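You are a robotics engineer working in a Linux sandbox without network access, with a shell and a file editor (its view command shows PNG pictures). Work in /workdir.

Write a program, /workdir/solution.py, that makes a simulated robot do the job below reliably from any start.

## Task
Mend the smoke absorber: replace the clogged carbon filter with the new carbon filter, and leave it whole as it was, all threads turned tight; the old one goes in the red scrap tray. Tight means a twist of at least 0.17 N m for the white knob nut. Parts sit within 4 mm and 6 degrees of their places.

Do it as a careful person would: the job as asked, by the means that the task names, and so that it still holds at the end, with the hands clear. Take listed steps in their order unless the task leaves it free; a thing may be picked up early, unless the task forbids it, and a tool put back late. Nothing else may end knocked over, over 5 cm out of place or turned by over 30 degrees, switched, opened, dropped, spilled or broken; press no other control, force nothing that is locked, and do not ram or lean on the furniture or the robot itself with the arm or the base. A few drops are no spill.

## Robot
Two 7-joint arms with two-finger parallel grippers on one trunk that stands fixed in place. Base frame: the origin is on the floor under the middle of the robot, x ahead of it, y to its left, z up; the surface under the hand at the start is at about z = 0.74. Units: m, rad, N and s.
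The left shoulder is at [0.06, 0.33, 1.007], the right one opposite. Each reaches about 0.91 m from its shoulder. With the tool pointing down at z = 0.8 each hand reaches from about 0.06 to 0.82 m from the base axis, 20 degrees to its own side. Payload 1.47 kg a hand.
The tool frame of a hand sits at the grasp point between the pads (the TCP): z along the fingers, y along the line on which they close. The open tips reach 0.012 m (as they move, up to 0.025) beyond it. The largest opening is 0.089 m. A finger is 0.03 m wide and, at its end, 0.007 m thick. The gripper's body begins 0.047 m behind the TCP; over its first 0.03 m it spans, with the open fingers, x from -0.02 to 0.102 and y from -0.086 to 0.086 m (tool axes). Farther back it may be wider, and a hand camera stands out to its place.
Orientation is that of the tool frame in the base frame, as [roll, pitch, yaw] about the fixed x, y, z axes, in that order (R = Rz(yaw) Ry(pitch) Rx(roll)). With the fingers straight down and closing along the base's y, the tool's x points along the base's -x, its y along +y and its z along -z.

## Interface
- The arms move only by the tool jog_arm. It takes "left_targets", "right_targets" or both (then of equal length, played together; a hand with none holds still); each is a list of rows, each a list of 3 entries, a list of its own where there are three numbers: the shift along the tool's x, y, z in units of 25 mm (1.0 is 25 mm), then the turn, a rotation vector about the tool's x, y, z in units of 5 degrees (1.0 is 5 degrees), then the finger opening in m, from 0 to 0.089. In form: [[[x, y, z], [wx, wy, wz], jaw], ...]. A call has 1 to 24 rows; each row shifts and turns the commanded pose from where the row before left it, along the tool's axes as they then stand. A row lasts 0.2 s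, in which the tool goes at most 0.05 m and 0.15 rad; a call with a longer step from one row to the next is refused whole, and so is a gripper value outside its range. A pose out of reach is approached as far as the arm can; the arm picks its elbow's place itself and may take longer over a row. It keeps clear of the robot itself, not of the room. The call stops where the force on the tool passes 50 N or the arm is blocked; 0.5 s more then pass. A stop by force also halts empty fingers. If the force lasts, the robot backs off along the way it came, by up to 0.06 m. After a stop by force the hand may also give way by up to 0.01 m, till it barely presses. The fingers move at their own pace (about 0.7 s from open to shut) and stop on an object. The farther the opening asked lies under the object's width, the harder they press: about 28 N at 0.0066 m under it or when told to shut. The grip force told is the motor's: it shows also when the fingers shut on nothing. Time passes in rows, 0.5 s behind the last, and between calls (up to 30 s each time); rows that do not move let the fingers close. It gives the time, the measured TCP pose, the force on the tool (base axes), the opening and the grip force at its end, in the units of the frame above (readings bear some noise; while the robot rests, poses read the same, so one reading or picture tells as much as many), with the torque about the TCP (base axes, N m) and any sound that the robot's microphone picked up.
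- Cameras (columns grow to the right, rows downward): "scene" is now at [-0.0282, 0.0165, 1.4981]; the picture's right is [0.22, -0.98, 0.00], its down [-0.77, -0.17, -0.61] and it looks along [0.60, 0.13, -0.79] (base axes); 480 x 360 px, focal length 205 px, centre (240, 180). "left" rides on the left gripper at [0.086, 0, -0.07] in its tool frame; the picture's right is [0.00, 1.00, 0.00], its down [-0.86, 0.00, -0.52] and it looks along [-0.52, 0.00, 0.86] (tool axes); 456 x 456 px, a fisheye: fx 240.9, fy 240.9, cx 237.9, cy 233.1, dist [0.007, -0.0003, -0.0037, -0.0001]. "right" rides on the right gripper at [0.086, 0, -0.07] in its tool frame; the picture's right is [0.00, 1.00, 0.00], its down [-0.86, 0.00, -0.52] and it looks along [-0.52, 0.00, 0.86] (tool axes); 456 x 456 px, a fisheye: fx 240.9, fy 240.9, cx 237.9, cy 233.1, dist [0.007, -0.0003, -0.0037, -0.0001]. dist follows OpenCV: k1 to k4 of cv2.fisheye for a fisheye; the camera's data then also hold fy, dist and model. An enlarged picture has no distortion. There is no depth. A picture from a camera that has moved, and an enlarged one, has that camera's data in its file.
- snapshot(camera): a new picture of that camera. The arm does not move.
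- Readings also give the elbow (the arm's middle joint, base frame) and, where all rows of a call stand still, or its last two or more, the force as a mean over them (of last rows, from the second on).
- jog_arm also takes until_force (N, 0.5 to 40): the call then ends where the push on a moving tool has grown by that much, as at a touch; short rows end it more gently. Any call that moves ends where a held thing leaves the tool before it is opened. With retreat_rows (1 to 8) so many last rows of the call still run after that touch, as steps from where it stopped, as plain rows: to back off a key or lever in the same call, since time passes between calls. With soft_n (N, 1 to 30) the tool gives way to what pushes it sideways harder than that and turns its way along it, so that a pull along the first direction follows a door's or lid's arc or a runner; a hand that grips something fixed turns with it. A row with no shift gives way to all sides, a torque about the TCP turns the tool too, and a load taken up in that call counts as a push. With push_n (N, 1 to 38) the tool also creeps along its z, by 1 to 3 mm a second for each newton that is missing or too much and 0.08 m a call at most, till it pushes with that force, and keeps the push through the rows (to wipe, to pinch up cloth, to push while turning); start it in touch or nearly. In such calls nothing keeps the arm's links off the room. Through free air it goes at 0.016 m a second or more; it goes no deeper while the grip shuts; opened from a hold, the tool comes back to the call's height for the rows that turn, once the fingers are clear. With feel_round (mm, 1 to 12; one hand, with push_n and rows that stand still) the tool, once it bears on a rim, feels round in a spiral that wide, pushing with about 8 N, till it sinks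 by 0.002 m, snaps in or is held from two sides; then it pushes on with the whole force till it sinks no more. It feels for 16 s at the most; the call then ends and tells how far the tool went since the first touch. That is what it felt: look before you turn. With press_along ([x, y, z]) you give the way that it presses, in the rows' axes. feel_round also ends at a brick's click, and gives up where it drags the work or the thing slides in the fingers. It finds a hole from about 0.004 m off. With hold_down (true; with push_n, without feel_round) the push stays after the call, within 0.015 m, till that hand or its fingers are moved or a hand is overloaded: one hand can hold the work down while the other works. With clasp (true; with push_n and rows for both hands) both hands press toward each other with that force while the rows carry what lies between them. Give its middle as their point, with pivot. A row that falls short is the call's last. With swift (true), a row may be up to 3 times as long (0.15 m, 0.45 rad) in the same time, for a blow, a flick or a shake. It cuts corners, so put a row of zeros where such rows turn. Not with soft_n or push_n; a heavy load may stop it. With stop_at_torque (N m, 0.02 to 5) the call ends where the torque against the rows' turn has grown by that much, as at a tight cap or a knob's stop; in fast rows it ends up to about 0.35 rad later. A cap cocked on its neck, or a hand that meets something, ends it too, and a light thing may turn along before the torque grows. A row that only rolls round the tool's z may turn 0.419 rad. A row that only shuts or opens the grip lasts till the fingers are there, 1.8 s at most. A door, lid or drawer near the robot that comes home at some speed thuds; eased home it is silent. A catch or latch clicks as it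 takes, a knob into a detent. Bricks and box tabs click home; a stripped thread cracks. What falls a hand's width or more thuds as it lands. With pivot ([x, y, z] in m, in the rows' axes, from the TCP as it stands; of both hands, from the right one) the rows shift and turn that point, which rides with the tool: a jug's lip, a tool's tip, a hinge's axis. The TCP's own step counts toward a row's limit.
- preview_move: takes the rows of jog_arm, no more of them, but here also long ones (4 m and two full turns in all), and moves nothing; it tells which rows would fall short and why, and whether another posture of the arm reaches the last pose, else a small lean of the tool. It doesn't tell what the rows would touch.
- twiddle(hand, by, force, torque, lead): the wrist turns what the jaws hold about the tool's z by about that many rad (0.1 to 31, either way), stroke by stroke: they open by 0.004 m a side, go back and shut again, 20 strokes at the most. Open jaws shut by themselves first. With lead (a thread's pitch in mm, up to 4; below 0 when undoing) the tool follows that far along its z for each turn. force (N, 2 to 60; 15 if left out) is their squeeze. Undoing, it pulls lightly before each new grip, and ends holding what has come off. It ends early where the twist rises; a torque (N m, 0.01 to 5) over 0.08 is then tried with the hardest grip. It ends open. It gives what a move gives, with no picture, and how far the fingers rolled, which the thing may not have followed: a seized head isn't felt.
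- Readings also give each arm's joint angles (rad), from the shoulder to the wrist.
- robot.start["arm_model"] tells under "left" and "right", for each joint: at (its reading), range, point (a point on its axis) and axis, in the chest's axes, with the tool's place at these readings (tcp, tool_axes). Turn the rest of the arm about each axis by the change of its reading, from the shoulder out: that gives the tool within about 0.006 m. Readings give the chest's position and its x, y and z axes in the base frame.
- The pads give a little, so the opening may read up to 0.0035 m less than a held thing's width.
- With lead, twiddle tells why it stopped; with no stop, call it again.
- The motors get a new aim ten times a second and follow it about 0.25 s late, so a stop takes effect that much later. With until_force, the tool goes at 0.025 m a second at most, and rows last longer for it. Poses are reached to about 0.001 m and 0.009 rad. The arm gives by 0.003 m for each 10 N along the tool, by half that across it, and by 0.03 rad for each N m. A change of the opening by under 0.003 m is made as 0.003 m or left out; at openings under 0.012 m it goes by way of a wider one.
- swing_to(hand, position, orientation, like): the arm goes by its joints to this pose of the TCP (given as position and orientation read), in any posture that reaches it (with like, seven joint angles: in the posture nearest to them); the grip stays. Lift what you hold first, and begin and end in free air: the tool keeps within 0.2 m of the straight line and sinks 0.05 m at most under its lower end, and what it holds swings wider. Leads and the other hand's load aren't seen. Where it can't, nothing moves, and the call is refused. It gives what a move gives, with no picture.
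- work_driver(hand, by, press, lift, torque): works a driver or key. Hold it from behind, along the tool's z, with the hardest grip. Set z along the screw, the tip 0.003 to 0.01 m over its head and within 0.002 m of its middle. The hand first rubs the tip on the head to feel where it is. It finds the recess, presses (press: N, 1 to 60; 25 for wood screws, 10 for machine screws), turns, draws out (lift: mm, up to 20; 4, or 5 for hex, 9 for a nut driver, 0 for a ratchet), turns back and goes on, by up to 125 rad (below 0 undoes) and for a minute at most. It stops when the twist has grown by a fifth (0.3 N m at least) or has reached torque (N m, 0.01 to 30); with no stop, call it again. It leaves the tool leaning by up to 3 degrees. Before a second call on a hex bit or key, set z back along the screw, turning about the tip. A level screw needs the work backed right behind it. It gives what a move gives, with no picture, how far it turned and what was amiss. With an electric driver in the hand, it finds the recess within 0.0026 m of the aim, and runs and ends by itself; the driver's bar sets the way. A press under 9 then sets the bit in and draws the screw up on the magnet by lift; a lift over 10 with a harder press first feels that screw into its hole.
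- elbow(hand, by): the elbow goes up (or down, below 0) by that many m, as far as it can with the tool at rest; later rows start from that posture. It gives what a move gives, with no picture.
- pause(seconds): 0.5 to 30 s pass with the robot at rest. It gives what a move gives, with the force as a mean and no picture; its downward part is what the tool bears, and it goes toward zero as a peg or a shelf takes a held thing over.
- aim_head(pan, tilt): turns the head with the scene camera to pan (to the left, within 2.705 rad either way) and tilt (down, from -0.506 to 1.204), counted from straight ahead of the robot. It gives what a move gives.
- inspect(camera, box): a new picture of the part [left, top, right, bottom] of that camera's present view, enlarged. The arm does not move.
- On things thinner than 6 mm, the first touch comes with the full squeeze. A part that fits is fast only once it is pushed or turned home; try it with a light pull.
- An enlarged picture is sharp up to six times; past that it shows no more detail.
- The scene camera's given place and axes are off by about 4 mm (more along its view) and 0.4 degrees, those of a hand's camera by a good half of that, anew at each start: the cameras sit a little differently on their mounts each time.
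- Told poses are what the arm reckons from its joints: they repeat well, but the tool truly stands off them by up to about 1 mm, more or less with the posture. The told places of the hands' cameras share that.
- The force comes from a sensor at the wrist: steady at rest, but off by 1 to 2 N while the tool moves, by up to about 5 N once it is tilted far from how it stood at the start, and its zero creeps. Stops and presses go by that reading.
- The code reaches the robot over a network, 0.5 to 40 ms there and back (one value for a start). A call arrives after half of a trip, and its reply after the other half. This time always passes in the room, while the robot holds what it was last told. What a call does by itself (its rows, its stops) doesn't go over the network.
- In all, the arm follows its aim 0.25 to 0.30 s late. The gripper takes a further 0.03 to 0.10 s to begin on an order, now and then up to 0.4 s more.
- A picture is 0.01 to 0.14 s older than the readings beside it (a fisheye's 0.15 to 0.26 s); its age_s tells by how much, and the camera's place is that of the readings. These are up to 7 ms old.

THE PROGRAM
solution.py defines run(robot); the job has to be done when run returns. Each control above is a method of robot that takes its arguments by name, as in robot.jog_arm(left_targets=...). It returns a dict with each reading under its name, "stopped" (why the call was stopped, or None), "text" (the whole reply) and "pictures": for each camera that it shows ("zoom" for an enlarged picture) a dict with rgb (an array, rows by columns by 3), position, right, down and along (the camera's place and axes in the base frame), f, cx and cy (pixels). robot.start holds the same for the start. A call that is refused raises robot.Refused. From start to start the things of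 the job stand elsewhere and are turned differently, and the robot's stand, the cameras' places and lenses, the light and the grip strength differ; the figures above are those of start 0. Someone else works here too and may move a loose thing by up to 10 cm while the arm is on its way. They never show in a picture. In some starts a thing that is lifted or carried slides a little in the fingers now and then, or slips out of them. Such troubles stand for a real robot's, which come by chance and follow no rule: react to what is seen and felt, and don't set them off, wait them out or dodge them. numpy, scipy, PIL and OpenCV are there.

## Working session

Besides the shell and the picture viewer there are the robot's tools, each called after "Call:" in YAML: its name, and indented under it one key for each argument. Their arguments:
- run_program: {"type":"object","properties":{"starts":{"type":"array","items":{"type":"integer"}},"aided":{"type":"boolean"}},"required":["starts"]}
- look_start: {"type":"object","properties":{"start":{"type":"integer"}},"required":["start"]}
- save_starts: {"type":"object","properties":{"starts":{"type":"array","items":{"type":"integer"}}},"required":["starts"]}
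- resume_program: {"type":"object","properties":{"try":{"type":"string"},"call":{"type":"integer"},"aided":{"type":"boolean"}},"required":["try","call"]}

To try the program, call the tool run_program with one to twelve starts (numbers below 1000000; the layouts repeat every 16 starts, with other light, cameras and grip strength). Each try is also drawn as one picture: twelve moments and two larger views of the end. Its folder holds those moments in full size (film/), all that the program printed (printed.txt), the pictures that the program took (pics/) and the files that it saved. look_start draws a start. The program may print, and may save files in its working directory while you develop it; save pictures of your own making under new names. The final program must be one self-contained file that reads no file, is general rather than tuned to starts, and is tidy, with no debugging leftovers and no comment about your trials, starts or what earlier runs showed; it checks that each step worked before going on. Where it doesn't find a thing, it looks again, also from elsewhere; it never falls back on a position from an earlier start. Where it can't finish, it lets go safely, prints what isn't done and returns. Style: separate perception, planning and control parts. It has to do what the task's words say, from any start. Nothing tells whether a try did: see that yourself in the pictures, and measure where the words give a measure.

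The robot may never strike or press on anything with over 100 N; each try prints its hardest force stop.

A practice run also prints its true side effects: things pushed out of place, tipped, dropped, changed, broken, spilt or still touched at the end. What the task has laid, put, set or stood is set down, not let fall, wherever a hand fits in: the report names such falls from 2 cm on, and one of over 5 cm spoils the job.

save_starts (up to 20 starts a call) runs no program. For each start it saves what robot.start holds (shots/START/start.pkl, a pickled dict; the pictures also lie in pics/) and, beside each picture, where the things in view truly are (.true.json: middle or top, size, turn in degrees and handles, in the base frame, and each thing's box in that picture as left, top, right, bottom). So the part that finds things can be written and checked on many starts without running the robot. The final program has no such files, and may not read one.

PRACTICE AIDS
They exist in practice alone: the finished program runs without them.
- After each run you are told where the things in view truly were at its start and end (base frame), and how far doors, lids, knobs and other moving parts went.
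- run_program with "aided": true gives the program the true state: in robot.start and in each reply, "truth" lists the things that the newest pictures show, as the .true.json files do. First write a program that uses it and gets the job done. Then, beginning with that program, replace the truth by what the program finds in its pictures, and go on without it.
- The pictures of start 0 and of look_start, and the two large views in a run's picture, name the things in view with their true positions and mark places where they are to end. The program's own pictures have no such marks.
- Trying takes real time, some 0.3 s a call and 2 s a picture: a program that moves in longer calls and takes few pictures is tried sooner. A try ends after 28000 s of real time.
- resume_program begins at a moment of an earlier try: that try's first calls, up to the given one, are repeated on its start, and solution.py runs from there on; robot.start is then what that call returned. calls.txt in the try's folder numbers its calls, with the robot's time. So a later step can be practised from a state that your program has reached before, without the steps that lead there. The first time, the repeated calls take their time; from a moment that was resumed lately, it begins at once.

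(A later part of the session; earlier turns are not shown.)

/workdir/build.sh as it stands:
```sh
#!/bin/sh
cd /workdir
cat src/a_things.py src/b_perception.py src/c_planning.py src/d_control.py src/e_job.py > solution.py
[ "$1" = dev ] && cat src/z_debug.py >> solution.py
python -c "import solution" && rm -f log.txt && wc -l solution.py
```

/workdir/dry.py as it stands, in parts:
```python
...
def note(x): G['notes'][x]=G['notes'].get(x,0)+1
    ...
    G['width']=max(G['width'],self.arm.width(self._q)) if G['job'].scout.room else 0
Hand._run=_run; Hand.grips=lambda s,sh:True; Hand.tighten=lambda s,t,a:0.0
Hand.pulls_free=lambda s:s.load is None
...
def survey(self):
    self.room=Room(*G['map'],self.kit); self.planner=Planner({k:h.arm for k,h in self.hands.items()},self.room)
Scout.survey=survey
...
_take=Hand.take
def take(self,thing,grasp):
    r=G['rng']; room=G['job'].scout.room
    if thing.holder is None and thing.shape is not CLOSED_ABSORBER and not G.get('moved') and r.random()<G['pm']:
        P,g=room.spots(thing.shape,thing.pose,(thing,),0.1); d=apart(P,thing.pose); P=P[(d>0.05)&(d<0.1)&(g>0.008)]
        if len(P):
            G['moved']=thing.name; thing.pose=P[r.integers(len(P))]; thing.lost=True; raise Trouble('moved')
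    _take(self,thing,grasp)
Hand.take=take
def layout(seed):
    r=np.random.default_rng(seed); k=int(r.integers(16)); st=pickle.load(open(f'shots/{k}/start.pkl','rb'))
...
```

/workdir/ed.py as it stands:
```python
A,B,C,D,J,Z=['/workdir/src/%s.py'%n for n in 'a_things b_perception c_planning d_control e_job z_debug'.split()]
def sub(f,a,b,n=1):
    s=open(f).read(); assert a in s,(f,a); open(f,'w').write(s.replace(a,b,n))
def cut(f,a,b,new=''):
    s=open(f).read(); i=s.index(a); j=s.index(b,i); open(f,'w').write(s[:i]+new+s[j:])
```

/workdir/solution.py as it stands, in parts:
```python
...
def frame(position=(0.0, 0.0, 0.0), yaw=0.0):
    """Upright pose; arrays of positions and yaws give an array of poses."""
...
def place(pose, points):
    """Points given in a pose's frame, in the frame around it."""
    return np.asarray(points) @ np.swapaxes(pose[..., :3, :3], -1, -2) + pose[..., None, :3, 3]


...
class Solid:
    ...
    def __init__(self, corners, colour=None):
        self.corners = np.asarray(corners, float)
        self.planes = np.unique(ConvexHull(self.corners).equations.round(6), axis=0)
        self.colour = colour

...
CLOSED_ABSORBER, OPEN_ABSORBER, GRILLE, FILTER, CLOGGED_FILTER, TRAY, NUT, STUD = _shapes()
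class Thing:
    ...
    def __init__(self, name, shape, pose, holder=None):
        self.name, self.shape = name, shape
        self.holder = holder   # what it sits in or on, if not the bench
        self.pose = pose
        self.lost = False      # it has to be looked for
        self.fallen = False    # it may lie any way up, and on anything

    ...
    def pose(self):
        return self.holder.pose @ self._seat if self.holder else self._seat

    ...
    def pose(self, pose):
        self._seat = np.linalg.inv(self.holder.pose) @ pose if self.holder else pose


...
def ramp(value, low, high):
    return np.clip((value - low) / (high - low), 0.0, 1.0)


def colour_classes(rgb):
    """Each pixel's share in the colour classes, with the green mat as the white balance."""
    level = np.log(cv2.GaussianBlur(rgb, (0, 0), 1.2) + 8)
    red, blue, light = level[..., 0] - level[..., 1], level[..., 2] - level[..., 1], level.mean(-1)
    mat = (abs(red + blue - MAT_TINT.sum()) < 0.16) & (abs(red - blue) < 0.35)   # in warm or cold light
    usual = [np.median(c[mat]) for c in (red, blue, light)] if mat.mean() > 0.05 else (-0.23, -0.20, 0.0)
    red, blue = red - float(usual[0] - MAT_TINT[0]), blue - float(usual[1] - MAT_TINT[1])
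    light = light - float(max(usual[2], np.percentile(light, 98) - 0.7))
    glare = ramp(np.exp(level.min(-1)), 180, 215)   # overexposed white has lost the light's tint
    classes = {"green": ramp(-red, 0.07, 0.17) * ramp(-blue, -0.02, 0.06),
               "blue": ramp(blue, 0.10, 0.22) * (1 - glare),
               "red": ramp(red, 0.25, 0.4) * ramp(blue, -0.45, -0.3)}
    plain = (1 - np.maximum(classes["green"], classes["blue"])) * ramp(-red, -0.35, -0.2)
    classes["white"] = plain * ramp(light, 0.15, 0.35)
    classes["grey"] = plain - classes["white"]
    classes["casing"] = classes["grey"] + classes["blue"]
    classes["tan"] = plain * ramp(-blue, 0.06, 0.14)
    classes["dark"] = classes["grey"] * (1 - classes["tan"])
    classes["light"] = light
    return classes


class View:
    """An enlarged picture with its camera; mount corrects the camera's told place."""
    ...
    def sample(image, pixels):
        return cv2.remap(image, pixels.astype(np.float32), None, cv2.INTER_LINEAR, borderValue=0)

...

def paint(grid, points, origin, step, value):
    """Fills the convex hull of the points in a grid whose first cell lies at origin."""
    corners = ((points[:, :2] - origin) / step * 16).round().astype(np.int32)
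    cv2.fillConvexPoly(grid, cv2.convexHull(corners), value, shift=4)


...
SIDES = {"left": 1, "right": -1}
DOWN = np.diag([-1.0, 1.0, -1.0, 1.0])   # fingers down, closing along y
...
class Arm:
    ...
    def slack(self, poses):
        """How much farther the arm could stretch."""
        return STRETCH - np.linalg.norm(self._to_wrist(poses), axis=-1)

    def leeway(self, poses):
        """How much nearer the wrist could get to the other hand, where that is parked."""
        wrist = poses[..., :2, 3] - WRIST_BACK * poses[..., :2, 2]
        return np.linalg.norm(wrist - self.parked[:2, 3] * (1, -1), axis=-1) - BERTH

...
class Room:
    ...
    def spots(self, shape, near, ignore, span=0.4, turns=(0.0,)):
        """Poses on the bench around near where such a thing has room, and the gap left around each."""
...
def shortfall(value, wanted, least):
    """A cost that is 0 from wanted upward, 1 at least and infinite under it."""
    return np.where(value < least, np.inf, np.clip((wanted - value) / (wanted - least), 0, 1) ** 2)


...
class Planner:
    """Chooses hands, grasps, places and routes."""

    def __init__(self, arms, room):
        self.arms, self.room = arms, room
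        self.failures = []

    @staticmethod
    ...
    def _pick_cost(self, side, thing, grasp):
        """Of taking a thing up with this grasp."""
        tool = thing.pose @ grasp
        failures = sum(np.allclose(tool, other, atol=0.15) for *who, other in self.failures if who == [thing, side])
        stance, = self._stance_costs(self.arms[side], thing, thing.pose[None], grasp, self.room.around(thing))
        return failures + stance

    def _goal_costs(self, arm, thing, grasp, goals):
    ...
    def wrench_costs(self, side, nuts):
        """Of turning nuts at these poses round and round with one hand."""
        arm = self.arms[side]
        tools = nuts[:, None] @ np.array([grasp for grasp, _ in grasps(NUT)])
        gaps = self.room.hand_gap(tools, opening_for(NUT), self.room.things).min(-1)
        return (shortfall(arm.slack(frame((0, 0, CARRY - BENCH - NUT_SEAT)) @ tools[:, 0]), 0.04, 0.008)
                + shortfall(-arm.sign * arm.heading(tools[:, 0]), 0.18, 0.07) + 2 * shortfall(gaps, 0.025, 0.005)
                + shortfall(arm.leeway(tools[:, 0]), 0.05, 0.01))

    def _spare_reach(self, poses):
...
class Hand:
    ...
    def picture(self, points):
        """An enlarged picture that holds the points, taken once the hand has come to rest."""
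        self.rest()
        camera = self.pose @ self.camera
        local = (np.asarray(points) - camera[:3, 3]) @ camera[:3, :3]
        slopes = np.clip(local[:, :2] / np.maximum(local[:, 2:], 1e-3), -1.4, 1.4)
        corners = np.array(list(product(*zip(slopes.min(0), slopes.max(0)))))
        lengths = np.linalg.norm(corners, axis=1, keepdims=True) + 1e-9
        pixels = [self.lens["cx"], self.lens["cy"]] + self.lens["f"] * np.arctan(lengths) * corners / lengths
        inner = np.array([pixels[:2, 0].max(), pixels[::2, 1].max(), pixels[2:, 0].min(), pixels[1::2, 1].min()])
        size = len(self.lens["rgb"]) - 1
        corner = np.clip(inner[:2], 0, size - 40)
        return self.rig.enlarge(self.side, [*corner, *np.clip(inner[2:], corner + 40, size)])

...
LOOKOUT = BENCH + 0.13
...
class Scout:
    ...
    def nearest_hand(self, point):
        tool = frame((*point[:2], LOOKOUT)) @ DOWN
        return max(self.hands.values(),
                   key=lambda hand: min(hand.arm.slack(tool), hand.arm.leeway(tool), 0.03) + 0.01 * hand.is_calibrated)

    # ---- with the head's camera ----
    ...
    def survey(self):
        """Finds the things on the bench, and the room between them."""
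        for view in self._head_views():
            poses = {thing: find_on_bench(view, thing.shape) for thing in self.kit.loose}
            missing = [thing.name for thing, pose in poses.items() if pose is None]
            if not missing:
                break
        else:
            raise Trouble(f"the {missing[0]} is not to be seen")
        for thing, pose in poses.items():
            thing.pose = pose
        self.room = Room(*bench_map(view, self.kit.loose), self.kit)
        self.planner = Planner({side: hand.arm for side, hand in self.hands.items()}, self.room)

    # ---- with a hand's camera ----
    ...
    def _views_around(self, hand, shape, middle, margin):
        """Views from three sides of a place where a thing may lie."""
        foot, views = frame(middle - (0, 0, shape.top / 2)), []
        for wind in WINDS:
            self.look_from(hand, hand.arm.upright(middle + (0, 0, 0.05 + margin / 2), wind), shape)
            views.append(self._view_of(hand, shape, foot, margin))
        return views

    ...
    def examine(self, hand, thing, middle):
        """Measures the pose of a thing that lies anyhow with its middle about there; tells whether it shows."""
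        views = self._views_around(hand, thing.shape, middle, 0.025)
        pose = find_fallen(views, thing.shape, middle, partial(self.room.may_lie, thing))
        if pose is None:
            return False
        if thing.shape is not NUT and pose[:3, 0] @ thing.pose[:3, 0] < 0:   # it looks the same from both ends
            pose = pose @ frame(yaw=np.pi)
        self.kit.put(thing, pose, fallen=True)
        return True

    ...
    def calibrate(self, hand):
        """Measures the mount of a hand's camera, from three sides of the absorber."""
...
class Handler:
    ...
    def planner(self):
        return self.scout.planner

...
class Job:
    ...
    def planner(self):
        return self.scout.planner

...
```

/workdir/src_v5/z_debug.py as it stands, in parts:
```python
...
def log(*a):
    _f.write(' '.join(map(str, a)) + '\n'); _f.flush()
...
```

```bash
cd /workdir && python - <<'E'
from ed import *
# perception: what is clipped to white is white, however bright the mat
sub(B,'''    classes["white"] = plain * ramp(light, 0.15, 0.35)
''','''    classes["white"] = plain * np.maximum(ramp(light, 0.15, 0.35), ramp(np.exp(level.min(-1)), 245, 260))
''')
sub(B,'''def paint(grid, points, origin, step, value):''','''def fisheye_pixels(lens, slopes):
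    """Where a hand's camera shows the lines of sight with these slopes."""
    lengths = np.linalg.norm(slopes, axis=-1, keepdims=True) + 1e-9
    return [lens["cx"], lens["cy"]] + lens["f"] * np.arctan(lengths) * slopes / lengths


def overexposure(picture, mat_points):
    """How badly a hand's camera washes the mat out, from 0 to 1."""
    local = place(np.linalg.inv(View(picture).camera), mat_points)
    pixels = fisheye_pixels(picture, local[:, :2] / np.maximum(local[:, 2:], 1e-3))
    return ramp(np.median(View.sample(picture["rgb"][..., 1], pixels[None])), 190, 240)


def paint(grid, points, origin, step, value):''')
sub(D,'''        corners = np.array(list(product(*zip(slopes.min(0), slopes.max(0)))))
        lengths = np.linalg.norm(corners, axis=1, keepdims=True) + 1e-9
        pixels = [self.lens["cx"], self.lens["cy"]] + self.lens["f"] * np.arctan(lengths) * corners / lengths
''','''        pixels = fisheye_pixels(self.lens, np.array(list(product(*zip(slopes.min(0), slopes.max(0))))))
''')
sub(C,'''    def __init__(self, arms, room):
        self.arms, self.room = arms, room
        self.failures = []
''','''    def __init__(self, arms, room, handicaps):
        self.arms, self.room = arms, room
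        self.handicaps = handicaps   # what it costs to use each hand at all
        self.failures = []
''')
sub(C,"        return failures + stance\n","        return self.handicaps[side] + failures + stance\n")
sub(C,'''                + shortfall(arm.leeway(tools[:, 0]), 0.05, 0.01))
''','''                + shortfall(arm.leeway(tools[:, 0]), 0.05, 0.01) + self.handicaps[side])
''')
sub(J,'''        tool = frame((*point[:2], LOOKOUT)) @ DOWN
        return max(self.hands.values(),
                   key=lambda hand: min(hand.arm.slack(tool), hand.arm.leeway(tool), 0.03) + 0.01 * hand.is_calibrated)
''','''        """The hand that suits looking at a point."""
        def merit(hand):
            reach = min(hand.arm.slack(tool), hand.arm.leeway(tool), 0.03)
            return reach + 0.01 * hand.is_calibrated - 0.02 * self.planner.handicaps[hand.side]

        tool = frame((*point[:2], LOOKOUT)) @ DOWN
        return max(self.hands.values(), key=merit)
''')
sub(J,'''        self.planner = Planner({side: hand.arm for side, hand in self.hands.items()}, self.room)
''','''        mat = self.room.spots(NUT, self.kit.absorber.pose, (), 0.25)[0][:, :3, 3]
        handicaps = {side: 10 * overexposure(hand.lens, mat) for side, hand in self.hands.items()}
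        self.planner = Planner({side: hand.arm for side, hand in self.hands.items()}, self.room, handicaps)
''')
sub(J,'''        """Finds the things on the bench, and the room between them."""
''','''        """Finds the things on the bench and the room between them. A hand whose camera is dazzled will be spared."""
''')
sub(J,'''        views = self._views_around(hand, thing.shape, middle, 0.025)
''','''        if thing.shape is NUT and not self.kit.absorber.lost:   # so small a thing is not told by views that disagree
            self.calibrate(hand)
        views = self._views_around(hand, thing.shape, middle, 0.025)
''')
# dry runs
sub('dry.py',"Hand.tighten=lambda s,t,a:0.0","Hand.tighten=lambda s,t,a:(0.0,True)")
sub('dry.py',"Planner({k:h.arm for k,h in self.hands.items()},self.room)","Planner({k:h.arm for k,h in self.hands.items()},self.room,{k:10.0*(k==os.environ.get('DAZ')) for k in SIDES})")
sub('dry.py',"    _take(self,thing,grasp)\n","    _take(self,thing,grasp)\n    if self.side==os.environ.get('DAZ'): note('USED '+thing.name)\n")
E
./build.sh && awk 'length>120' solution.py | wc -l && (time python gain.py 043_start45 043_start114 043_start216 043_start222 043_start62) 2>&1 | grep -v "^$" &
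cd /workdir && sleep 3 && DAZ=left PM=0 timeout 170 python dry.py 0 10; wait
```

```text
2055 solution.py
0
0 map 13 ok  {'USED second nut': 2} w0.415 6s 
1 map 7 ok   w0.350 11s 
2 map 13 ok  {'USED smoke absorber': 1} w0.415 6s 
3 map 12 ok   w0.350 6s 
4 map 11 ok   w0.350 10s 
5 map 10 ok   w0.350 12s 
6 map 7 ok   w0.350 9s 
7 map 15 ok  {'USED smoke absorber': 1} w0.415 9s 
8 map 11 ok   w0.350 7s 
9 map 6 ok   w0.350 10s 
('grille', 50) 10 missed 0 max err 0.1
('grille', 165) 10 missed 0 max err 0.0
('grille', 190) 10 missed 0 max err 0.0
('grille', 215) 10 missed 0 max err 0.1
('new filter', 50) 5 missed 0 max err 0.1
('new filter', 165) 5 missed 0 max err 4.4
('new filter', 190) 5 missed 0 max err 4.4
('new filter', 215) 5 missed 0 max err 4.7
('nut', 50) 40 missed 0 max err 0.0
('nut', 165) 40 missed 0 max err 0.0
('nut', 190) 40 missed 0 max err 0.1
('nut', 215) 40 missed 3 max err 0.1
('smoke absorber', 50) 49 missed 1 max err 0.0
('smoke absorber', 165) 49 missed 0 max err 0.8
('smoke absorber', 190) 49 missed 1 max err 43.7
('smoke absorber', 215) 49 missed 8 max err 40.9
real	1m50.784s
user	1m49.327s
sys	0m0.461s
```

```bash
cd /workdir && ./build.sh dev
```

```text
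2170 solution.py
```

Call:
run_program:
  starts: [4016,7019,115,305]
  aided: true

```text
start 4016: the program ran to its end; ended at 762 s after 398 calls; force stops 0; side effects: none; picture: runs/050_start4016/film.png
truly, at the start (base frame, m): smoke absorber middle [0.645, 0.164, 0.783], turned 59.0 degrees; new carbon filter middle [0.441, -0.012, 0.754], turned 164.0 degrees; absorber grille middle [0.645, 0.164, 0.822], turned 59.0 degrees; white knob nut middle [0.606, 0.101, 0.822], turned 59.0 degrees; white knob nut middle [0.684, 0.228, 0.822], turned 59.0 degrees; clogged carbon filter middle [0.645, 0.164, 0.792], turned 59.0 degrees; red scrap tray top [0.427, 0.171, 0.744], turned -5.0 degrees; leaflet middle [0.515, 0.44, 0.873], turned -6.0 degrees; scrap tray middle [0.427, 0.171, 0.754], turned -5.0 degrees
truly, at the end (base frame, m): smoke absorber middle [0.645, 0.164, 0.783], turned 59.0 degrees; new carbon filter middle [0.646, 0.163, 0.792], turned 59.0 degrees; absorber grille middle [0.646, 0.164, 0.822], turned 58.0 degrees; white knob nut middle [0.607, 0.099, 0.822], turned -143.0 degrees; white knob nut middle [0.684, 0.228, 0.822], turned -170.0 degrees; clogged carbon filter middle [0.427, 0.171, 0.758], turned 84.0 degrees; red scrap tray top [0.427, 0.171, 0.744], turned -5.0 degrees; leaflet middle [0.515, 0.44, 0.873], turned -6.0 degrees; scrap tray middle [0.427, 0.171, 0.754], turned -5.0 degrees
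truly, parts that move: brown kit box inner wall turns from 90 (shut) to 0 (open) degrees: 0 at the start, 0 to 0 on the way, 0 at the end
The smoke absorber is mended.

start 7019: the program ran to its end; ended at 717 s after 375 calls; force stops 0; side effects: none; picture: runs/050_start7019/film.png
truly, at the start (base frame, m): smoke absorber middle [0.681, 0.117, 0.783], turned -31.0 degrees; new carbon filter middle [0.431, -0.092, 0.754], turned -15.0 degrees; absorber grille middle [0.681, 0.117, 0.822], turned -31.0 degrees; white knob nut middle [0.617, 0.155, 0.822], turned -31.0 degrees; white knob nut middle [0.745, 0.078, 0.822], turned -31.0 degrees; clogged carbon filter middle [0.681, 0.117, 0.792], turned -31.0 degrees; red scrap tray top [0.4, 0.085, 0.744], turned 0.0 degrees; leaflet middle [0.523, 0.34, 0.873], turned 0.0 degrees; scrap tray middle [0.4, 0.085, 0.754], turned 0.0 degrees
truly, at the end (base frame, m): smoke absorber middle [0.681, 0.117, 0.783], turned -31.0 degrees; new carbon filter middle [0.681, 0.118, 0.792], turned -31.0 degrees; absorber grille middle [0.682, 0.117, 0.822], turned -31.0 degrees; white knob nut middle [0.617, 0.156, 0.822], turned -108.0 degrees; white knob nut middle [0.745, 0.079, 0.822], turned -37.0 degrees; clogged carbon filter middle [0.4, 0.086, 0.758], turned 0.0 degrees; red scrap tray top [0.4, 0.085, 0.744], turned 0.0 degrees; leaflet middle [0.523, 0.34, 0.873], turned 0.0 degrees; scrap tray middle [0.4, 0.085, 0.754], turned 0.0 degrees
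truly, parts that move: brown kit box inner wall turns from 90 (shut) to 0 (open) degrees: 0 at the start, 0 to 0 on the way, 0 at the end; brown kit box wall top turns from 90 (shut) to 0 (open) degrees: -0 at the start, -0 to -0 on the way, -0 at the end; brown kit box left front ear turns from 90 (shut) to 0 (open) degrees: -0 at the start, -0 to -0 on the way, -0 at the end; brown kit box front wall turns from 90 (shut) to 0 (open) degrees: -0 at the start, -0 to -0 on the way, -0 at the end
The smoke absorber is mended.

start 115: the program ran to its end; ended at 786 s after 402 calls; force stops 0; side effects: none; picture: runs/050_start115/film.png
truly, at the start (base frame, m): smoke absorber middle [0.671, 0.12, 0.783], turned 0.0 degrees; new carbon filter middle [0.454, -0.064, 0.754], turned 132.0 degrees; absorber grille middle [0.671, 0.12, 0.822], turned 0.0 degrees; white knob nut middle [0.596, 0.12, 0.822], turned 0.0 degrees; white knob nut middle [0.746, 0.12, 0.822], turned 0.0 degrees; clogged carbon filter middle [0.671, 0.12, 0.792], turned 0.0 degrees; red scrap tray top [0.679, -0.088, 0.744], turned 109.0 degrees; scrap tray middle [0.679, -0.088, 0.754], turned 109.0 degrees
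truly, at the end (base frame, m): smoke absorber middle [0.671, 0.119, 0.783], turned 0.0 degrees; new carbon filter middle [0.672, 0.12, 0.792], turned -180.0 degrees; absorber grille middle [0.672, 0.12, 0.822], turned 0.0 degrees; white knob nut middle [0.596, 0.119, 0.822], turned 134.0 degrees; white knob nut middle [0.746, 0.12, 0.822], turned -83.0 degrees; clogged carbon filter middle [0.68, -0.088, 0.758], turned 19.0 degrees; red scrap tray top [0.679, -0.088, 0.744], turned 109.0 degrees; leaflet middle [0.683, 0.325, 0.873], turned 5.0 degrees
The smoke absorber is mended.

start 305: the program ran to its end; ended at 776 s after 405 calls; force stops 0; side effects: none; picture: runs/050_start305/film.png
truly, at the start (base frame, m): smoke absorber middle [0.684, -0.016, 0.783], turned 35.0 degrees; new carbon filter middle [0.446, -0.104, 0.754], turned 12.0 degrees; absorber grille middle [0.684, -0.016, 0.822], turned 35.0 degrees; white knob nut middle [0.623, -0.059, 0.822], turned 35.0 degrees; white knob nut middle [0.746, 0.027, 0.822], turned 35.0 degrees; clogged carbon filter middle [0.684, -0.016, 0.792], turned 35.0 degrees; red scrap tray top [0.4, 0.085, 0.744], turned 0.0 degrees; scrap tray middle [0.4, 0.085, 0.754], turned 0.0 degrees; leaflet middle [0.646, 0.345, 0.873], turned 3.0 degrees
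truly, at the end (base frame, m): smoke absorber middle [0.684, -0.017, 0.783], turned 35.0 degrees; new carbon filter middle [0.685, -0.018, 0.792], turned 35.0 degrees; absorber grille middle [0.684, -0.017, 0.822], turned 35.0 degrees; white knob nut middle [0.622, -0.06, 0.822], turned -18.0 degrees; white knob nut middle [0.745, 0.025, 0.822], turned -44.0 degrees; clogged carbon filter middle [0.4, 0.086, 0.758], turned 0.0 degrees; red scrap tray top [0.4, 0.085, 0.744], turned 0.0 degrees; leaflet middle [0.646, 0.345, 0.873], turned 3.0 degrees; scrap tray middle [0.4, 0.085, 0.754], turned 0.0 degrees
truly, parts that move: brown kit box inner wall turns from 90 (shut) to 0 (open) degrees: 0 at the start, 0 to 0 on the way, 0 at the end; brown kit box wall top turns from 90 (shut) to 0 (open) degrees: -0 at the start, -0 to -0 on the way, -0 at the end; brown kit box left front ear turns from 90 (shut) to 0 (open) degrees: -0 at the start, -0 to -0 on the way, -0 at the end; brown kit box front wall turns from 90 (shut) to 0 (open) degrees: -0 at the start, -0 to -0 on the way, -0 at the end; brown kit box right front ear turns from 90 (shut) to 0 (open) degrees: -0 at the start, -0 to -0 on the way, -0 at the end
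The smoke absorber is mended.
```

```bash
cd /workdir && grep -E "^(TROUBLE|EVENT|LOWERED False)" runs/050_*/log.txt | cut -c1-200; echo; grep -c " r n" runs/050_start4016/log.txt; grep -c " l n" runs/050_start4016/log.txt; grep -E "^SIGHT.*False" runs/050_*/log.txt | cut -c1-150; for r in 043_start114 043_start207 043_start206; do echo "== $r"; grep -n "LOWERED False" runs/$r/log.txt | head -1 | cut -d: -f1 | while read n; do sed -n "$((n-32)),$((n+4))p" runs/$r/log.txt | grep -vE "^(MOVE|LINE_UP|LOWER |  picture|    search)" | cut -c1-230; done; done
```

```text
348
2
runs/050_start115/log.txt:SIGHT right smoke absorber False  err[-2.9 -0.5] dz0.0 yaw1 tilt0 mytilt0
runs/050_start4016/log.txt:SIGHT right clogged filter False  err[ 0.29 -0.41] dz0.0 yaw-0 tilt0 mytilt0
runs/050_start4016/log.txt:SIGHT right clogged filter False  err[ 0.29 -0.41] dz0.0 yaw-0 tilt0 mytilt0
runs/050_start4016/log.txt:SIGHT right smoke absorber False  err[ 0.47 -0.43] dz0.0 yaw0 tilt0 mytilt0
runs/050_start4016/log.txt:SIGHT right smoke absorber False  err[ 0.47 -0.43] dz0.0 yaw0 tilt0 mytilt0
== 043_start114
    fit NUT sup0.94 n62 d[-0.5   0.23 -0.02][-0. -0. -0.] 
SIGHT left first nut True  err[ 0.1  -1.43] dz0.0 yaw-44 tilt0 mytilt0
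REACH left first nut
  256 441.4 jog_a l n1 p[592.6  87.1 875.2] q3/7 [-0.01  2.06] w0.332 F[ 0.2 -1.1  0.3] T-0.01 gap36.0   
  257 442.2 jog_a l n1 p[592.7  87.2 869.8] q3/7 [-0.01  2.06] w0.331 F[ 0.3 -1.1  0.5] T-0.01 gap36.0   
  258 447.6 jog_a l n24{'until_force': 3.0} p[593.   86.9 767.7] q3/7 [-0.01  2.05] w0.315 F[ 0.  -0.9  0.2] T-0.01 gap36.0   
  259 448.6 jog_a l n1 p[593.   87.  767.7] q3/7 [-0.01  2.05] w0.315 F[ 0.1 -1.2  0.3] T-0.02 gap24.3   
LIFT_OFF left
  260 453.8 jog_a l n23{'until_force': 7.0} p[592.8  87.3 867.5] q3/7 [-0.02  2.05] w0.330 F[ 0.3 -1.   0. ] T-0.01 gap24.3 HELD err[ 0.17 -1.26] dz-0.0 yaw-44 tilt3 rel[-1.27  0.09 19.5 ]  
  261 455.4 jog_a l n5 p[603.1   7.6 867.7] q3/7 [-0.01  2.22] w0.291 F[ 0.4 -0.9  0.2] T-0.01 gap24.3 HELD err[-0.11 -0.6 ] dz-0.2 yaw-44 tilt3 rel[-0.58 -0.18 19.7 ]  
  262 456.2 jog_a l n1 p[602.7   7.8 867.5] q3/7 [-0.01  2.22] w0.291 F[ 0.2 -1.   0.1] T-0.02 gap24.3 HELD err[ 0.29 -0.8 ] dz-0.0 yaw-44 tilt3 rel[-0.83  0.19 19.5 ]  
    fit CLOSED_ABSORBER sup1.00 n48 d[-1.62  1.19 -0.28][0.   0.   0.29] 
SIGHT left smoke absorber True  err[-0.26 -1.23] dz0.0 yaw-1 tilt0 mytilt0
  264 457.6 jog_a l n1 p[602.7   7.8 867.5] q3/7 [-0.01  2.22] w0.291 F[ 0.3 -1.   0.3] T-0.01 gap24.3 HELD err[ 0.29 -0.8 ] dz-0.0 yaw-44 tilt3 rel[-0.83  0.19 19.5 ]  
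CHECK_HOLD left
  265 458.4 jog_a l n1 p[602.7   7.8 867.5] q3/7 [-0.01  2.22] w0.291 F[ 0.3 -1.   0.2] T-0.01 gap24.3 HELD err[ 0.29 -0.8 ] dz-0.0 yaw-44 tilt3 rel[-0.83  0.19 19.5 ]  
HOLD err[ 0.56 -0.6 ] dz0.0 yaw-44 tilt3 slid0.3
  267 459.6 jog_a l n2 p[602.7   7.6 867.5] q3/7 [-0.1   2.66] w0.282 F[ 0.2 -0.4  0.2] T0.0 gap24.3 HELD err[ 0.45 -0.25] dz-1.0 yaw-44 tilt3 rel[-0.63 -0.06 19.5 ]  
MEASURE_STUD left
  268 460.4 jog_a l n1 p[602.9   7.6 867.3] q3/7 [-0.1   2.66] w0.282 F[ 0.3 -1.   0.2] T-0.01 gap24.3 HELD err[ 0.25 -0.25] dz-0.8 yaw-44 tilt3 rel[-0.51 -0.22 20.3 ]  
    fit STUD sup0.70 n21 d[-0.98  0.18 -0.01][-0.  0. -0.] 
  270 461.2 jog_a l n1 p[601.5   8.7 867.1] q3/7 [-0.1   2.66] w0.283 F[ 0.3 -1.   0.1] T0.0 gap24.3 HELD err[ 0.67 -0.38] dz-0.6 yaw-44 tilt3 rel[-0.86  0.05 20.1 ]  
  271 463.0 jog_a l n10{'until_force': 3.0} p[601.9   8.2 852.1] q3/7 [-0.1   2.66] w0.281 F[-0.2 -1.7  0.4] T-0.02 gap24.3 HELD err[0.25 0.15] dz-0.6 yaw-44 tilt3 rel[-0.18  0.   20.1 ] stopped in row 6 (left hand): the force on 
  272 464.5 jog_a l n7{'until_force': 9.0} p[602.7   8.8 852.2] q3/7 [-0.11  2.66] w0.281 F[ 0.2 -0.9  0.6] T-0.01 gap24.3 HELD err[ 0.4  -0.41] dz0.3 yaw-44 tilt2 rel[-0.73 -0.19 19.2 ] stopped in row 5 (left hand): the force on 
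LOWERED False over3.2 first nut (0.001,)
  273 465.3 jog_a l n1 p[601.6   8.2 855.6] q3/7 [-0.11  2.67] w0.280 F[ 0.1 -1.1 -0.3] T-0.01 gap24.3 HELD err[ 0.5  -0.03] dz-0.1 yaw-44 tilt3 rel[-0.47  0.11 19.6 ]  
  274 466.1 jog_a l n1 p[603.3   8.  855.2] q3/7 [-0.11  2.66] w0.279 F[ 0.3 -1.1  0.4] T-0.01 gap24.3 HELD err[ 0.95 -0.8 ] dz-0.7 yaw-44 tilt2 rel[-1.36  0.05 20.19]  
  275 467.2 jog_a l n7{'until_force': 3.0} p[603.1   7.7 852.3] q3/7 [-0.11  2.66] w0.279 F[ 0.4 -1.2  0.8] T-0.01 gap24.3 HELD err[ 1.15 -0.5 ] dz0.2 yaw-44 tilt2 rel[-1.22  0.38 19.29] stopped in row 3 (left hand): the force on 
== 043_start207
    fit NUT sup0.90 n60 d[-0.03 -0.72  0.01][-0.  0. -0.] 
SIGHT left first nut True  err[-0.36  0.42] dz0.0 yaw1 tilt0 mytilt0
  243 412.8 swing l n0 dq0.03 p[578.1  -3.9 875.5] q3/7 [ 0.03 -1.25] w0.293 F[-0.5 -0.1  0.8] T0.01 gap49.9   
REACH left first nut
  244 413.8 jog_a l n1 p[578.2  -3.5 875.4] q3/7 [ 0.03 -1.25] w0.293 F[-0.6  0.1  0.8] T0.01 gap35.9   
  245 414.6 jog_a l n1 p[578.3  -4.  870.1] q3/7 [ 0.03 -1.25] w0.293 F[-0.9 -0.1  1. ] T0.02 gap35.9   
  246 419.9 jog_a l n24{'until_force': 3.0} p[578.6  -3.2 767.9] q3/7 [ 0.04 -1.24] w0.279 F[-0.3 -0.2  0.6] T0.02 gap35.9   
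  247 420.9 jog_a l n1 p[578.6  -3.2 767.9] q3/7 [ 0.04 -1.24] w0.279 F[-0.3 -0.4  0.8] T0.02 gap25.7   
LIFT_OFF left
  248 426.0 jog_a l n23{'until_force': 7.0} p[578.7  -3.5 867.5] q3/7 [ 0.06 -1.24] w0.295 F[-0.5 -0.6  0.5] T0.01 gap25.7 HELD err[ 0.28 -0.45] dz-1.0 yaw1 tilt5 rel[ 0.37 -0.39 19.5 ]  
  249 428.6 jog_a l n9 p[566.9 157.1 867.9] q3/7 [ 0.05 -1.69] w0.367 F[-0.8 -0.1  0.4] T0.0 gap25.7 HELD err[ 0.05 -0.12] dz-1.4 yaw1 tilt5 rel[ 0.08 -0.1  19.9 ]  
  250 429.3 jog_a l n1 p[566.9 157.  868. ] q3/7 [ 0.05 -1.69] w0.368 F[-0.9 -0.3  0.5] T0.01 gap25.7 HELD err[ 0.05 -0.02] dz-1.5 yaw1 tilt5 rel[-0.01 -0.06 20.  ]  
    fit CLOSED_ABSORBER sup0.75 n18 d[ 0.58 -0.17  0.  ][ 0.   -0.   -0.06] 
SIGHT left smoke absorber True  err[-1.99 -0.52] dz0.0 yaw-0 tilt0 mytilt0
  252 430.5 jog_a l n1 p[566.9 157.  868. ] q3/7 [ 0.05 -1.69] w0.368 F[-0.8 -0.4  0.6] T0.01 gap25.7 HELD err[ 0.05 -0.02] dz-1.5 yaw1 tilt5 rel[-0.01 -0.06 20.  ]  
CHECK_HOLD left
  253 431.3 jog_a l n1 p[566.9 157.  868. ] q3/7 [ 0.05 -1.69] w0.368 F[-0.8 -0.4  0.8] T0.01 gap25.7 HELD err[ 0.05 -0.02] dz-1.5 yaw1 tilt5 rel[-0.01 -0.06 20.  ]  
HOLD err[-0.1   0.67] dz-1.7 yaw1 tilt5 slid0.8
  255 434.3 jog_a l n11 p[568.3 157.3 867.7] q3/7 [-0.61  2.49] w0.310 F[-0.8  0.1  0.6] T0.02 gap25.7 HELD err[ 0.41 -0.37] dz-1.5 yaw1 tilt4 rel[-0.   -0.42 19.7 ]  
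MEASURE_STUD left
  256 435.0 jog_a l n1 p[568.6 155.9 867.9] q3/7 [-0.61  2.49] w0.310 F[-1.1 -0.2  0.5] T0.01 gap25.7 HELD err[0.11 0.03] dz-1.7 yaw1 tilt4 rel[ 0.49 -0.35 19.9 ]  
    fit STUD sup0.81 n26 d[-2.71  0.22 -0.01][ 0. -0.  0.] 
  258 435.8 jog_a l n1 p[568.4 157.3 867.5] q3/7 [-0.61  2.49] w0.310 F[-0.6 -0.2  0.3] T0.02 gap25.7 HELD err[0.31 0.63] dz-1.3 yaw1 tilt4 rel[ 0.78  0.22 19.5 ]  
  259 437.5 jog_a l n10{'until_force': 3.0} p[568.4 156.9 851.9] q3/7 [-0.6   2.48] w0.305 F[-0.6 -0.3  1.1] T0.01 gap25.7 HELD err[0.31 0.03] dz-0.7 yaw1 tilt4 rel[ 0.35 -0.21 19.9 ] stopped in row 6 (left hand): the force on the
  260 438.9 jog_a l n7{'until_force': 9.0} p[568.6 156.7 851.6] q3/7 [-0.6   2.48] w0.306 F[-0.6 -0.4  0.6] T0.01 gap25.4 HELD err[0.14 0.21] dz-0.4 yaw1 tilt4 rel[ 0.6  -0.21 19.6 ] stopped in row 4 (left hand): the force on the 
LOWERED False over2.9 first nut (0.001,)
  261 439.6 jog_a l n1 p[568.5 156.9 854.6] q3/7 [-0.6   2.48] w0.306 F[-0.9 -0.4  0.6] T0.01 gap25.4 HELD err[0.21 0.03] dz-0.4 yaw1 tilt4 rel[ 0.42 -0.28 19.6 ]  
  262 440.4 jog_a l n1 p[569.2 157.2 855. ] q3/7 [-0.6   2.48] w0.306 F[-0.3 -0.3  0.5] T0.02 gap25.4 HELD err[ 0.51 -0.27] dz-0.8 yaw1 tilt4 rel[-0.   -0.27 20.  ]  
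  263 441.4 jog_a l n7{'until_force': 3.0} p[569.6 157.9 851.6] q3/7 [-0.59  2.47] w0.305 F[-0.7 -0.5  0.5] T0.02 gap25.4 HELD err[0.11 0.03] dz-0.4 yaw1 tilt4 rel[ 0.49 -0.35 19.6 ] stopped in row 3 (left hand): the force on the 
== 043_start206
    fit NUT sup0.87 n58 d[ 0.48 -0.03  0.02][-0. -0. -0.] 
SIGHT left second nut True  err[-0.69  0.51] dz0.0 yaw55 tilt0 mytilt0
REACH left second nut
  299 553.6 jog_a l n1 p[482.3 207.2 875.3] q3/7 [ 0.13 -1.46] w0.396 F[ 0.3 -0.3  0.2] T0.01 gap35.7   
  300 554.3 jog_a l n1 p[481.4 206.9 870. ] q3/7 [ 0.13 -1.46] w0.395 F[ 0.2 -0.4  0.3] T0.01 gap35.7   
  301 559.7 jog_a l n24{'until_force': 3.0} p[481.9 206.2 767.6] q3/7 [ 0.12 -1.41] w0.385 F[ 0.1 -0.3  0.4] T0.0 gap35.7   
  302 560.6 jog_a l n1 p[481.9 206.2 767.5] q3/7 [ 0.12 -1.41] w0.385 F[ 0.1 -0.3  0.4] T0.0 gap25.1   
LIFT_OFF left
  303 565.9 jog_a l n24{'until_force': 7.0} p[481.7 206.7 867.5] q3/7 [ 0.14 -1.45] w0.395 F[-0.1 -0.5  0.2] T0.0 gap25.1 HELD err[0.28 0.22] dz-0.0 yaw55 tilt4 rel[-0.27 -0.23 19.5 ]  
  304 569.0 jog_a l n12 p[711.1 156.4 867.4] q3/7 [ 0.1  -1.25] w0.356 F[ 0.  -0.5  0. ] T0.0 gap25.1 HELD err[-0.13  0.52] dz0.1 yaw55 tilt4 rel[-0.52  0.12 19.4 ]  
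  305 569.7 jog_a l n1 p[710.9 156.7 867.5] q3/7 [ 0.1  -1.25] w0.356 F[ 0.  -0.6  0.3] T0.01 gap25.1 HELD err[0.07 0.22] dz-0.0 yaw55 tilt4 rel[-0.22 -0.07 19.5 ]  
    fit CLOSED_ABSORBER sup0.90 n64 d[1.05 0.87 0.43][ 0.   -0.   -0.12] 
SIGHT left smoke absorber True  err[-0.45  1.01] dz0.0 yaw-0 tilt0 mytilt0
  307 570.9 jog_a l n1 p[710.7 155.5 867.4] q3/7 [ 0.1  -1.25] w0.356 F[ 0.  -0.5  0.2] T0.0 gap25.1 HELD err[0.27 0.42] dz0.1 yaw55 tilt4 rel[-0.42 -0.28 18.4 ]  
CHECK_HOLD left
  308 571.7 jog_a l n1 p[710.7 155.6 867.2] q3/7 [ 0.1  -1.25] w0.356 F[ 0.  -0.6  0.1] T0.0 gap25.1 HELD err[0.27 0.32] dz0.3 yaw55 tilt4 rel[-0.32 -0.28 19.2 ]  
HOLD err[-0.05 -0.26] dz-0.9 yaw55 tilt4 slid1.2
  310 574.4 jog_a l n10 p[710.5 157.4 867.3] q3/7 [-0.59  2.44] w0.286 F[ 0.2 -0.3  0. ] T0.01 gap25.1 HELD err[0.27 0.23] dz-1.0 yaw56 tilt4 rel[-0.62  0.01 19.3 ]  
MEASURE_STUD left
  311 575.1 jog_a l n1 p[710.5 157.5 867.3] q3/7 [-0.59  2.44] w0.286 F[ 0.1 -0.4  0.2] T0.01 gap25.1 HELD err[0.28 0.11] dz-1.0 yaw55 tilt3 rel[-0.71 -0.06 19.3 ]  
    fit STUD sup0.90 n27 d[ 1.27  1.67 -0.  ][ 0.  0. -0.] 
  313 575.9 jog_a l n1 p[709.4 158.  867.3] q3/7 [-0.59  2.44] w0.285 F[ 0.1 -0.3  0.2] T0.0 gap25.1 HELD err[0.23 0.59] dz-1.0 yaw55 tilt3 rel[-0.35  0.26 19.3 ]  
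  314 577.6 jog_a l n10{'until_force': 3.0} p[709.9 158.2 850.7] q3/7 [-0.58  2.43] w0.283 F[ 0.3 -1.4  0.4] T0.01 gap25.1 HELD err[-0.28  0.43] dz-1.4 yaw56 tilt3 rel[-0.08 -0.2  18.7 ] stopped in row 6 (left hand): the force on 
  315 579.1 jog_a l n6{'until_force': 9.0} p[709.9 159.  851.4] q3/7 [-0.58  2.43] w0.284 F[ 0.1 -0.2  0.6] T0.0 gap25.1 HELD err[-0.25  0.61] dz-1.1 yaw55 tilt3 rel[ 0.02 -0.06 19.4 ] stopped in row 5 (left hand): the force on th
LOWERED False over3.6 second nut (0.001,)
  316 579.9 jog_a l n1 p[709.6 158.9 854.6] q3/7 [-0.58  2.44] w0.284 F[ 0.2 -0.4  0.1] T0.0 gap25.1 HELD err[0.05 0.71] dz-1.3 yaw55 tilt3 rel[-0.13  0.22 18.6 ]  
  317 580.6 jog_a l n1 p[710.9 158.  854.4] q3/7 [-0.58  2.44] w0.284 F[ 0.1 -0.4  0.3] T0.02 gap25.1 HELD err[-0.25  0.61] dz-1.1 yaw55 tilt3 rel[ 0.02 -0.06 19.4 ]  
  318 581.6 jog_a l n7{'until_force': 3.0} p[710.2 156.9 847.3] q3/7 [-0.58  2.44] w0.282 F[-0.4 -0.6 -0.9] T0.01 gap24.8 HELD err[0.42 0.68] dz0.0 yaw54 tilt0 rel[-0.43  0.46 18.31] stopped in row 3 (left hand): the force on the 
```

```bash
cd /workdir && cat > src/x_lost.py <<'E'

_steps = Job.steps
def steps(self):
    s = _steps(self)
    def spare():
        log('HANDICAPS', self.planner.handicaps)
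        if self.kit.absorber.pose[1, 3] < -0.03: self.planner.handicaps['right'] = 10.0
    def lose():
        if self.planner.handicaps['right'] < 5:
            for h in self.hands.values(): h.mount = None
        for n in self.kit.nuts: n.lost = True
    return s[:1] + [('spare', spare)] + s[1:8] + [('lose', lose)] + s[8:]
Job.steps = steps
E
./build.sh dev && cat src/x_lost.py >> solution.py && python -c "import solution" && rm -f log.txt
```

```text
2170 solution.py
```

Call:
run_program:
  starts: [7019,312,306,4016]
  aided: true

```text
start 7019: the program ran to its end; ended at 934 s after 522 calls; force stops 0; side effects: none; picture: runs/051_start7019/film.png
truly, at the start (base frame, m): smoke absorber middle [0.681, 0.117, 0.783], turned -31.0 degrees; new carbon filter middle [0.431, -0.092, 0.754], turned -15.0 degrees; absorber grille middle [0.681, 0.117, 0.822], turned -31.0 degrees; white knob nut middle [0.617, 0.155, 0.822], turned -31.0 degrees; white knob nut middle [0.745, 0.078, 0.822], turned -31.0 degrees; clogged carbon filter middle [0.681, 0.117, 0.792], turned -31.0 degrees; red scrap tray top [0.4, 0.085, 0.744], turned 0.0 degrees; leaflet middle [0.523, 0.34, 0.873], turned 0.0 degrees; scrap tray middle [0.4, 0.085, 0.754], turned 0.0 degrees
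truly, at the end (base frame, m): smoke absorber middle [0.681, 0.117, 0.783], turned -31.0 degrees; new carbon filter middle [0.681, 0.118, 0.792], turned 150.0 degrees; absorber grille middle [0.682, 0.117, 0.822], turned -31.0 degrees; white knob nut middle [0.616, 0.156, 0.822], turned -94.0 degrees; white knob nut middle [0.745, 0.079, 0.822], turned 88.0 degrees; clogged carbon filter middle [0.4, 0.086, 0.758], turned 0.0 degrees; red scrap tray top [0.4, 0.085, 0.744], turned 0.0 degrees; leaflet middle [0.523, 0.34, 0.873], turned 0.0 degrees; scrap tray middle [0.4, 0.085, 0.754], turned 0.0 degrees
truly, parts that move: brown kit box inner wall turns from 90 (shut) to 0 (open) degrees: 0 at the start, 0 to 0 on the way, 0 at the end; brown kit box wall top turns from 90 (shut) to 0 (open) degrees: -0 at the start, -0 to -0 on the way, -0 at the end; brown kit box left front ear turns from 90 (shut) to 0 (open) degrees: -0 at the start, -0 to -0 on the way, -0 at the end; brown kit box front wall turns from 90 (shut) to 0 (open) degrees: -0 at the start, -0 to -0 on the way, -0 at the end
The smoke absorber is mended.

start 312: the program ran to its end; ended at 985 s after 527 calls; force stops 0; side effects: none; picture: runs/051_start312/film.png
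truly, at the start (base frame, m): smoke absorber middle [0.702, -0.13, 0.783], turned -68.0 degrees; new carbon filter middle [0.58, 0.228, 0.754], turned -83.0 degrees; absorber grille middle [0.702, -0.13, 0.822], turned -68.0 degrees; white knob nut middle [0.675, -0.06, 0.822], turned -68.0 degrees; white knob nut middle [0.73, -0.2, 0.822], turned -68.0 degrees; clogged carbon filter middle [0.702, -0.13, 0.792], turned -68.0 degrees; red scrap tray top [0.781, 0.124, 0.744], turned -150.0 degrees; servo motor middle [0.623, -0.385, 0.75], turned -78.0 degrees; pulse tester middle [0.74, -0.385, 0.75], turned -10.0 degrees; brown kit box inner wall middle [0.69, -0.473, 0.741], turned to 0.0 degrees (shut 90.0, open 0.0); brown kit box right front ear middle [0.584, -0.526, 0.741], turned to -0.0 degrees (shut 90.0, open 0.0); brown kit box wall top middle [0.69, -0.5, 0.741], turned to -0.0 degrees (shut 90.0, open 0.0); brown kit box front wall middle [0.69, -0.528, 0.741], turned to -0.0 degrees (shut 90.0, open 0.0); brown kit box left front ear middle [0.795, -0.526, 0.741], turned to -0.0 degrees (shut 90.0, open 0.0)
truly, at the end (base frame, m): smoke absorber middle [0.701, -0.132, 0.783], turned -69.0 degrees; new carbon filter middle [0.701, -0.132, 0.792], turned -69.0 degrees; absorber grille middle [0.702, -0.132, 0.822], turned -69.0 degrees; white knob nut middle [0.674, -0.062, 0.822], turned 14.0 degrees; white knob nut middle [0.728, -0.202, 0.822], turned -156.0 degrees; clogged carbon filter middle [0.782, 0.124, 0.758], turned -60.0 degrees; red scrap tray top [0.781, 0.124, 0.744], turned -150.0 degrees
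truly, parts that move: brown kit box inner wall turns from 90 (shut) to 0 (open) degrees: 0 at the start, 0 to 0 on the way, 0 at the end; brown kit box right front ear turns from 90 (shut) to 0 (open) degrees: -0 at the start, -0 to -0 on the way, -0 at the end; brown kit box wall top turns from 90 (shut) to 0 (open) degrees: -0 at the start, -0 to -0 on the way, -0 at the end; brown kit box front wall turns from 90 (shut) to 0 (open) degrees: -0 at the start, -0 to -0 on the way, -0 at the end; brown kit box left front ear turns from 90 (shut) to 0 (open) degrees: -0 at the start, -0 to -0 on the way, -0 at the end
The smoke absorber is mended.

start 306: the program ran to its end; ended at 882 s after 473 calls; force stops 0; side effects: none; picture: runs/051_start306/film.png
truly, at the start (base frame, m): smoke absorber middle [0.696, -0.044, 0.783], turned -53.0 degrees; new carbon filter middle [0.438, -0.094, 0.754], turned -102.0 degrees; absorber grille middle [0.696, -0.044, 0.822], turned -53.0 degrees; white knob nut middle [0.651, 0.016, 0.822], turned -53.0 degrees; white knob nut middle [0.742, -0.104, 0.822], turned -53.0 degrees; clogged carbon filter middle [0.696, -0.044, 0.792], turned -53.0 degrees; red scrap tray top [0.45, 0.085, 0.744], turned 0.0 degrees; scrap tray middle [0.45, 0.085, 0.754], turned 0.0 degrees; leaflet middle [0.622, 0.32, 0.873], turned 1.0 degrees
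truly, at the end (base frame, m): smoke absorber middle [0.696, -0.044, 0.783], turned -53.0 degrees; new carbon filter middle [0.696, -0.044, 0.792], turned -53.0 degrees; absorber grille middle [0.696, -0.044, 0.822], turned -53.0 degrees; white knob nut middle [0.651, 0.016, 0.822], turned -136.0 degrees; white knob nut middle [0.741, -0.104, 0.822], turned -145.0 degrees; clogged carbon filter middle [0.451, 0.084, 0.758], turned -91.0 degrees; red scrap tray top [0.45, 0.085, 0.744], turned 0.0 degrees; leaflet middle [0.622, 0.32, 0.873], turned 1.0 degrees; scrap tray middle [0.45, 0.085, 0.754], turned 0.0 degrees
truly, parts that move: brown kit box inner wall turns from 90 (shut) to 0 (open) degrees: 0 at the start, 0 to 0 on the way, 0 at the end
The smoke absorber is mended.

start 4016: the program ran to its end; ended at 671 s after 395 calls; force stops 0; side effects: none; picture: runs/051_start4016/film.png
truly, at the start (base frame, m): smoke absorber middle [0.645, 0.164, 0.783], turned 59.0 degrees; new carbon filter middle [0.441, -0.012, 0.754], turned 164.0 degrees; absorber grille middle [0.645, 0.164, 0.822], turned 59.0 degrees; white knob nut middle [0.606, 0.101, 0.822], turned 59.0 degrees; white knob nut middle [0.684, 0.228, 0.822], turned 59.0 degrees; clogged carbon filter middle [0.645, 0.164, 0.792], turned 59.0 degrees; red scrap tray top [0.427, 0.171, 0.744], turned -5.0 degrees; leaflet middle [0.515, 0.44, 0.873], turned -6.0 degrees; scrap tray middle [0.427, 0.171, 0.754], turned -5.0 degrees
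truly, at the end (base frame, m): smoke absorber middle [0.615, 0.026, 0.783], turned 103.0 degrees; new carbon filter middle [0.615, 0.026, 0.792], turned 103.0 degrees; absorber grille middle [0.736, 0.242, 0.752], turned 13.0 degrees; white knob nut middle [0.341, 0.034, 0.747], turned 57.0 degrees; white knob nut middle [0.328, -0.031, 0.747], turned 12.0 degrees; clogged carbon filter middle [0.428, 0.171, 0.758], turned 85.0 degrees; red scrap tray top [0.427, 0.171, 0.744], turned -5.0 degrees; scrap tray middle [0.427, 0.171, 0.754], turned -5.0 degrees; servo motor middle [0.984, 0.023, 0.75], turned 12.0 degrees; pulse tester middle [0.985, 0.14, 0.75], turned 80.0 degrees; leaflet middle [0.515, 0.44, 0.873], turned -6.0 degrees
Stopped, since the smoke absorber is not at its place. Not done: fit the grille; lose; screw the first nut tight; screw the second nut tight; put the absorber back; take the hands away.
```

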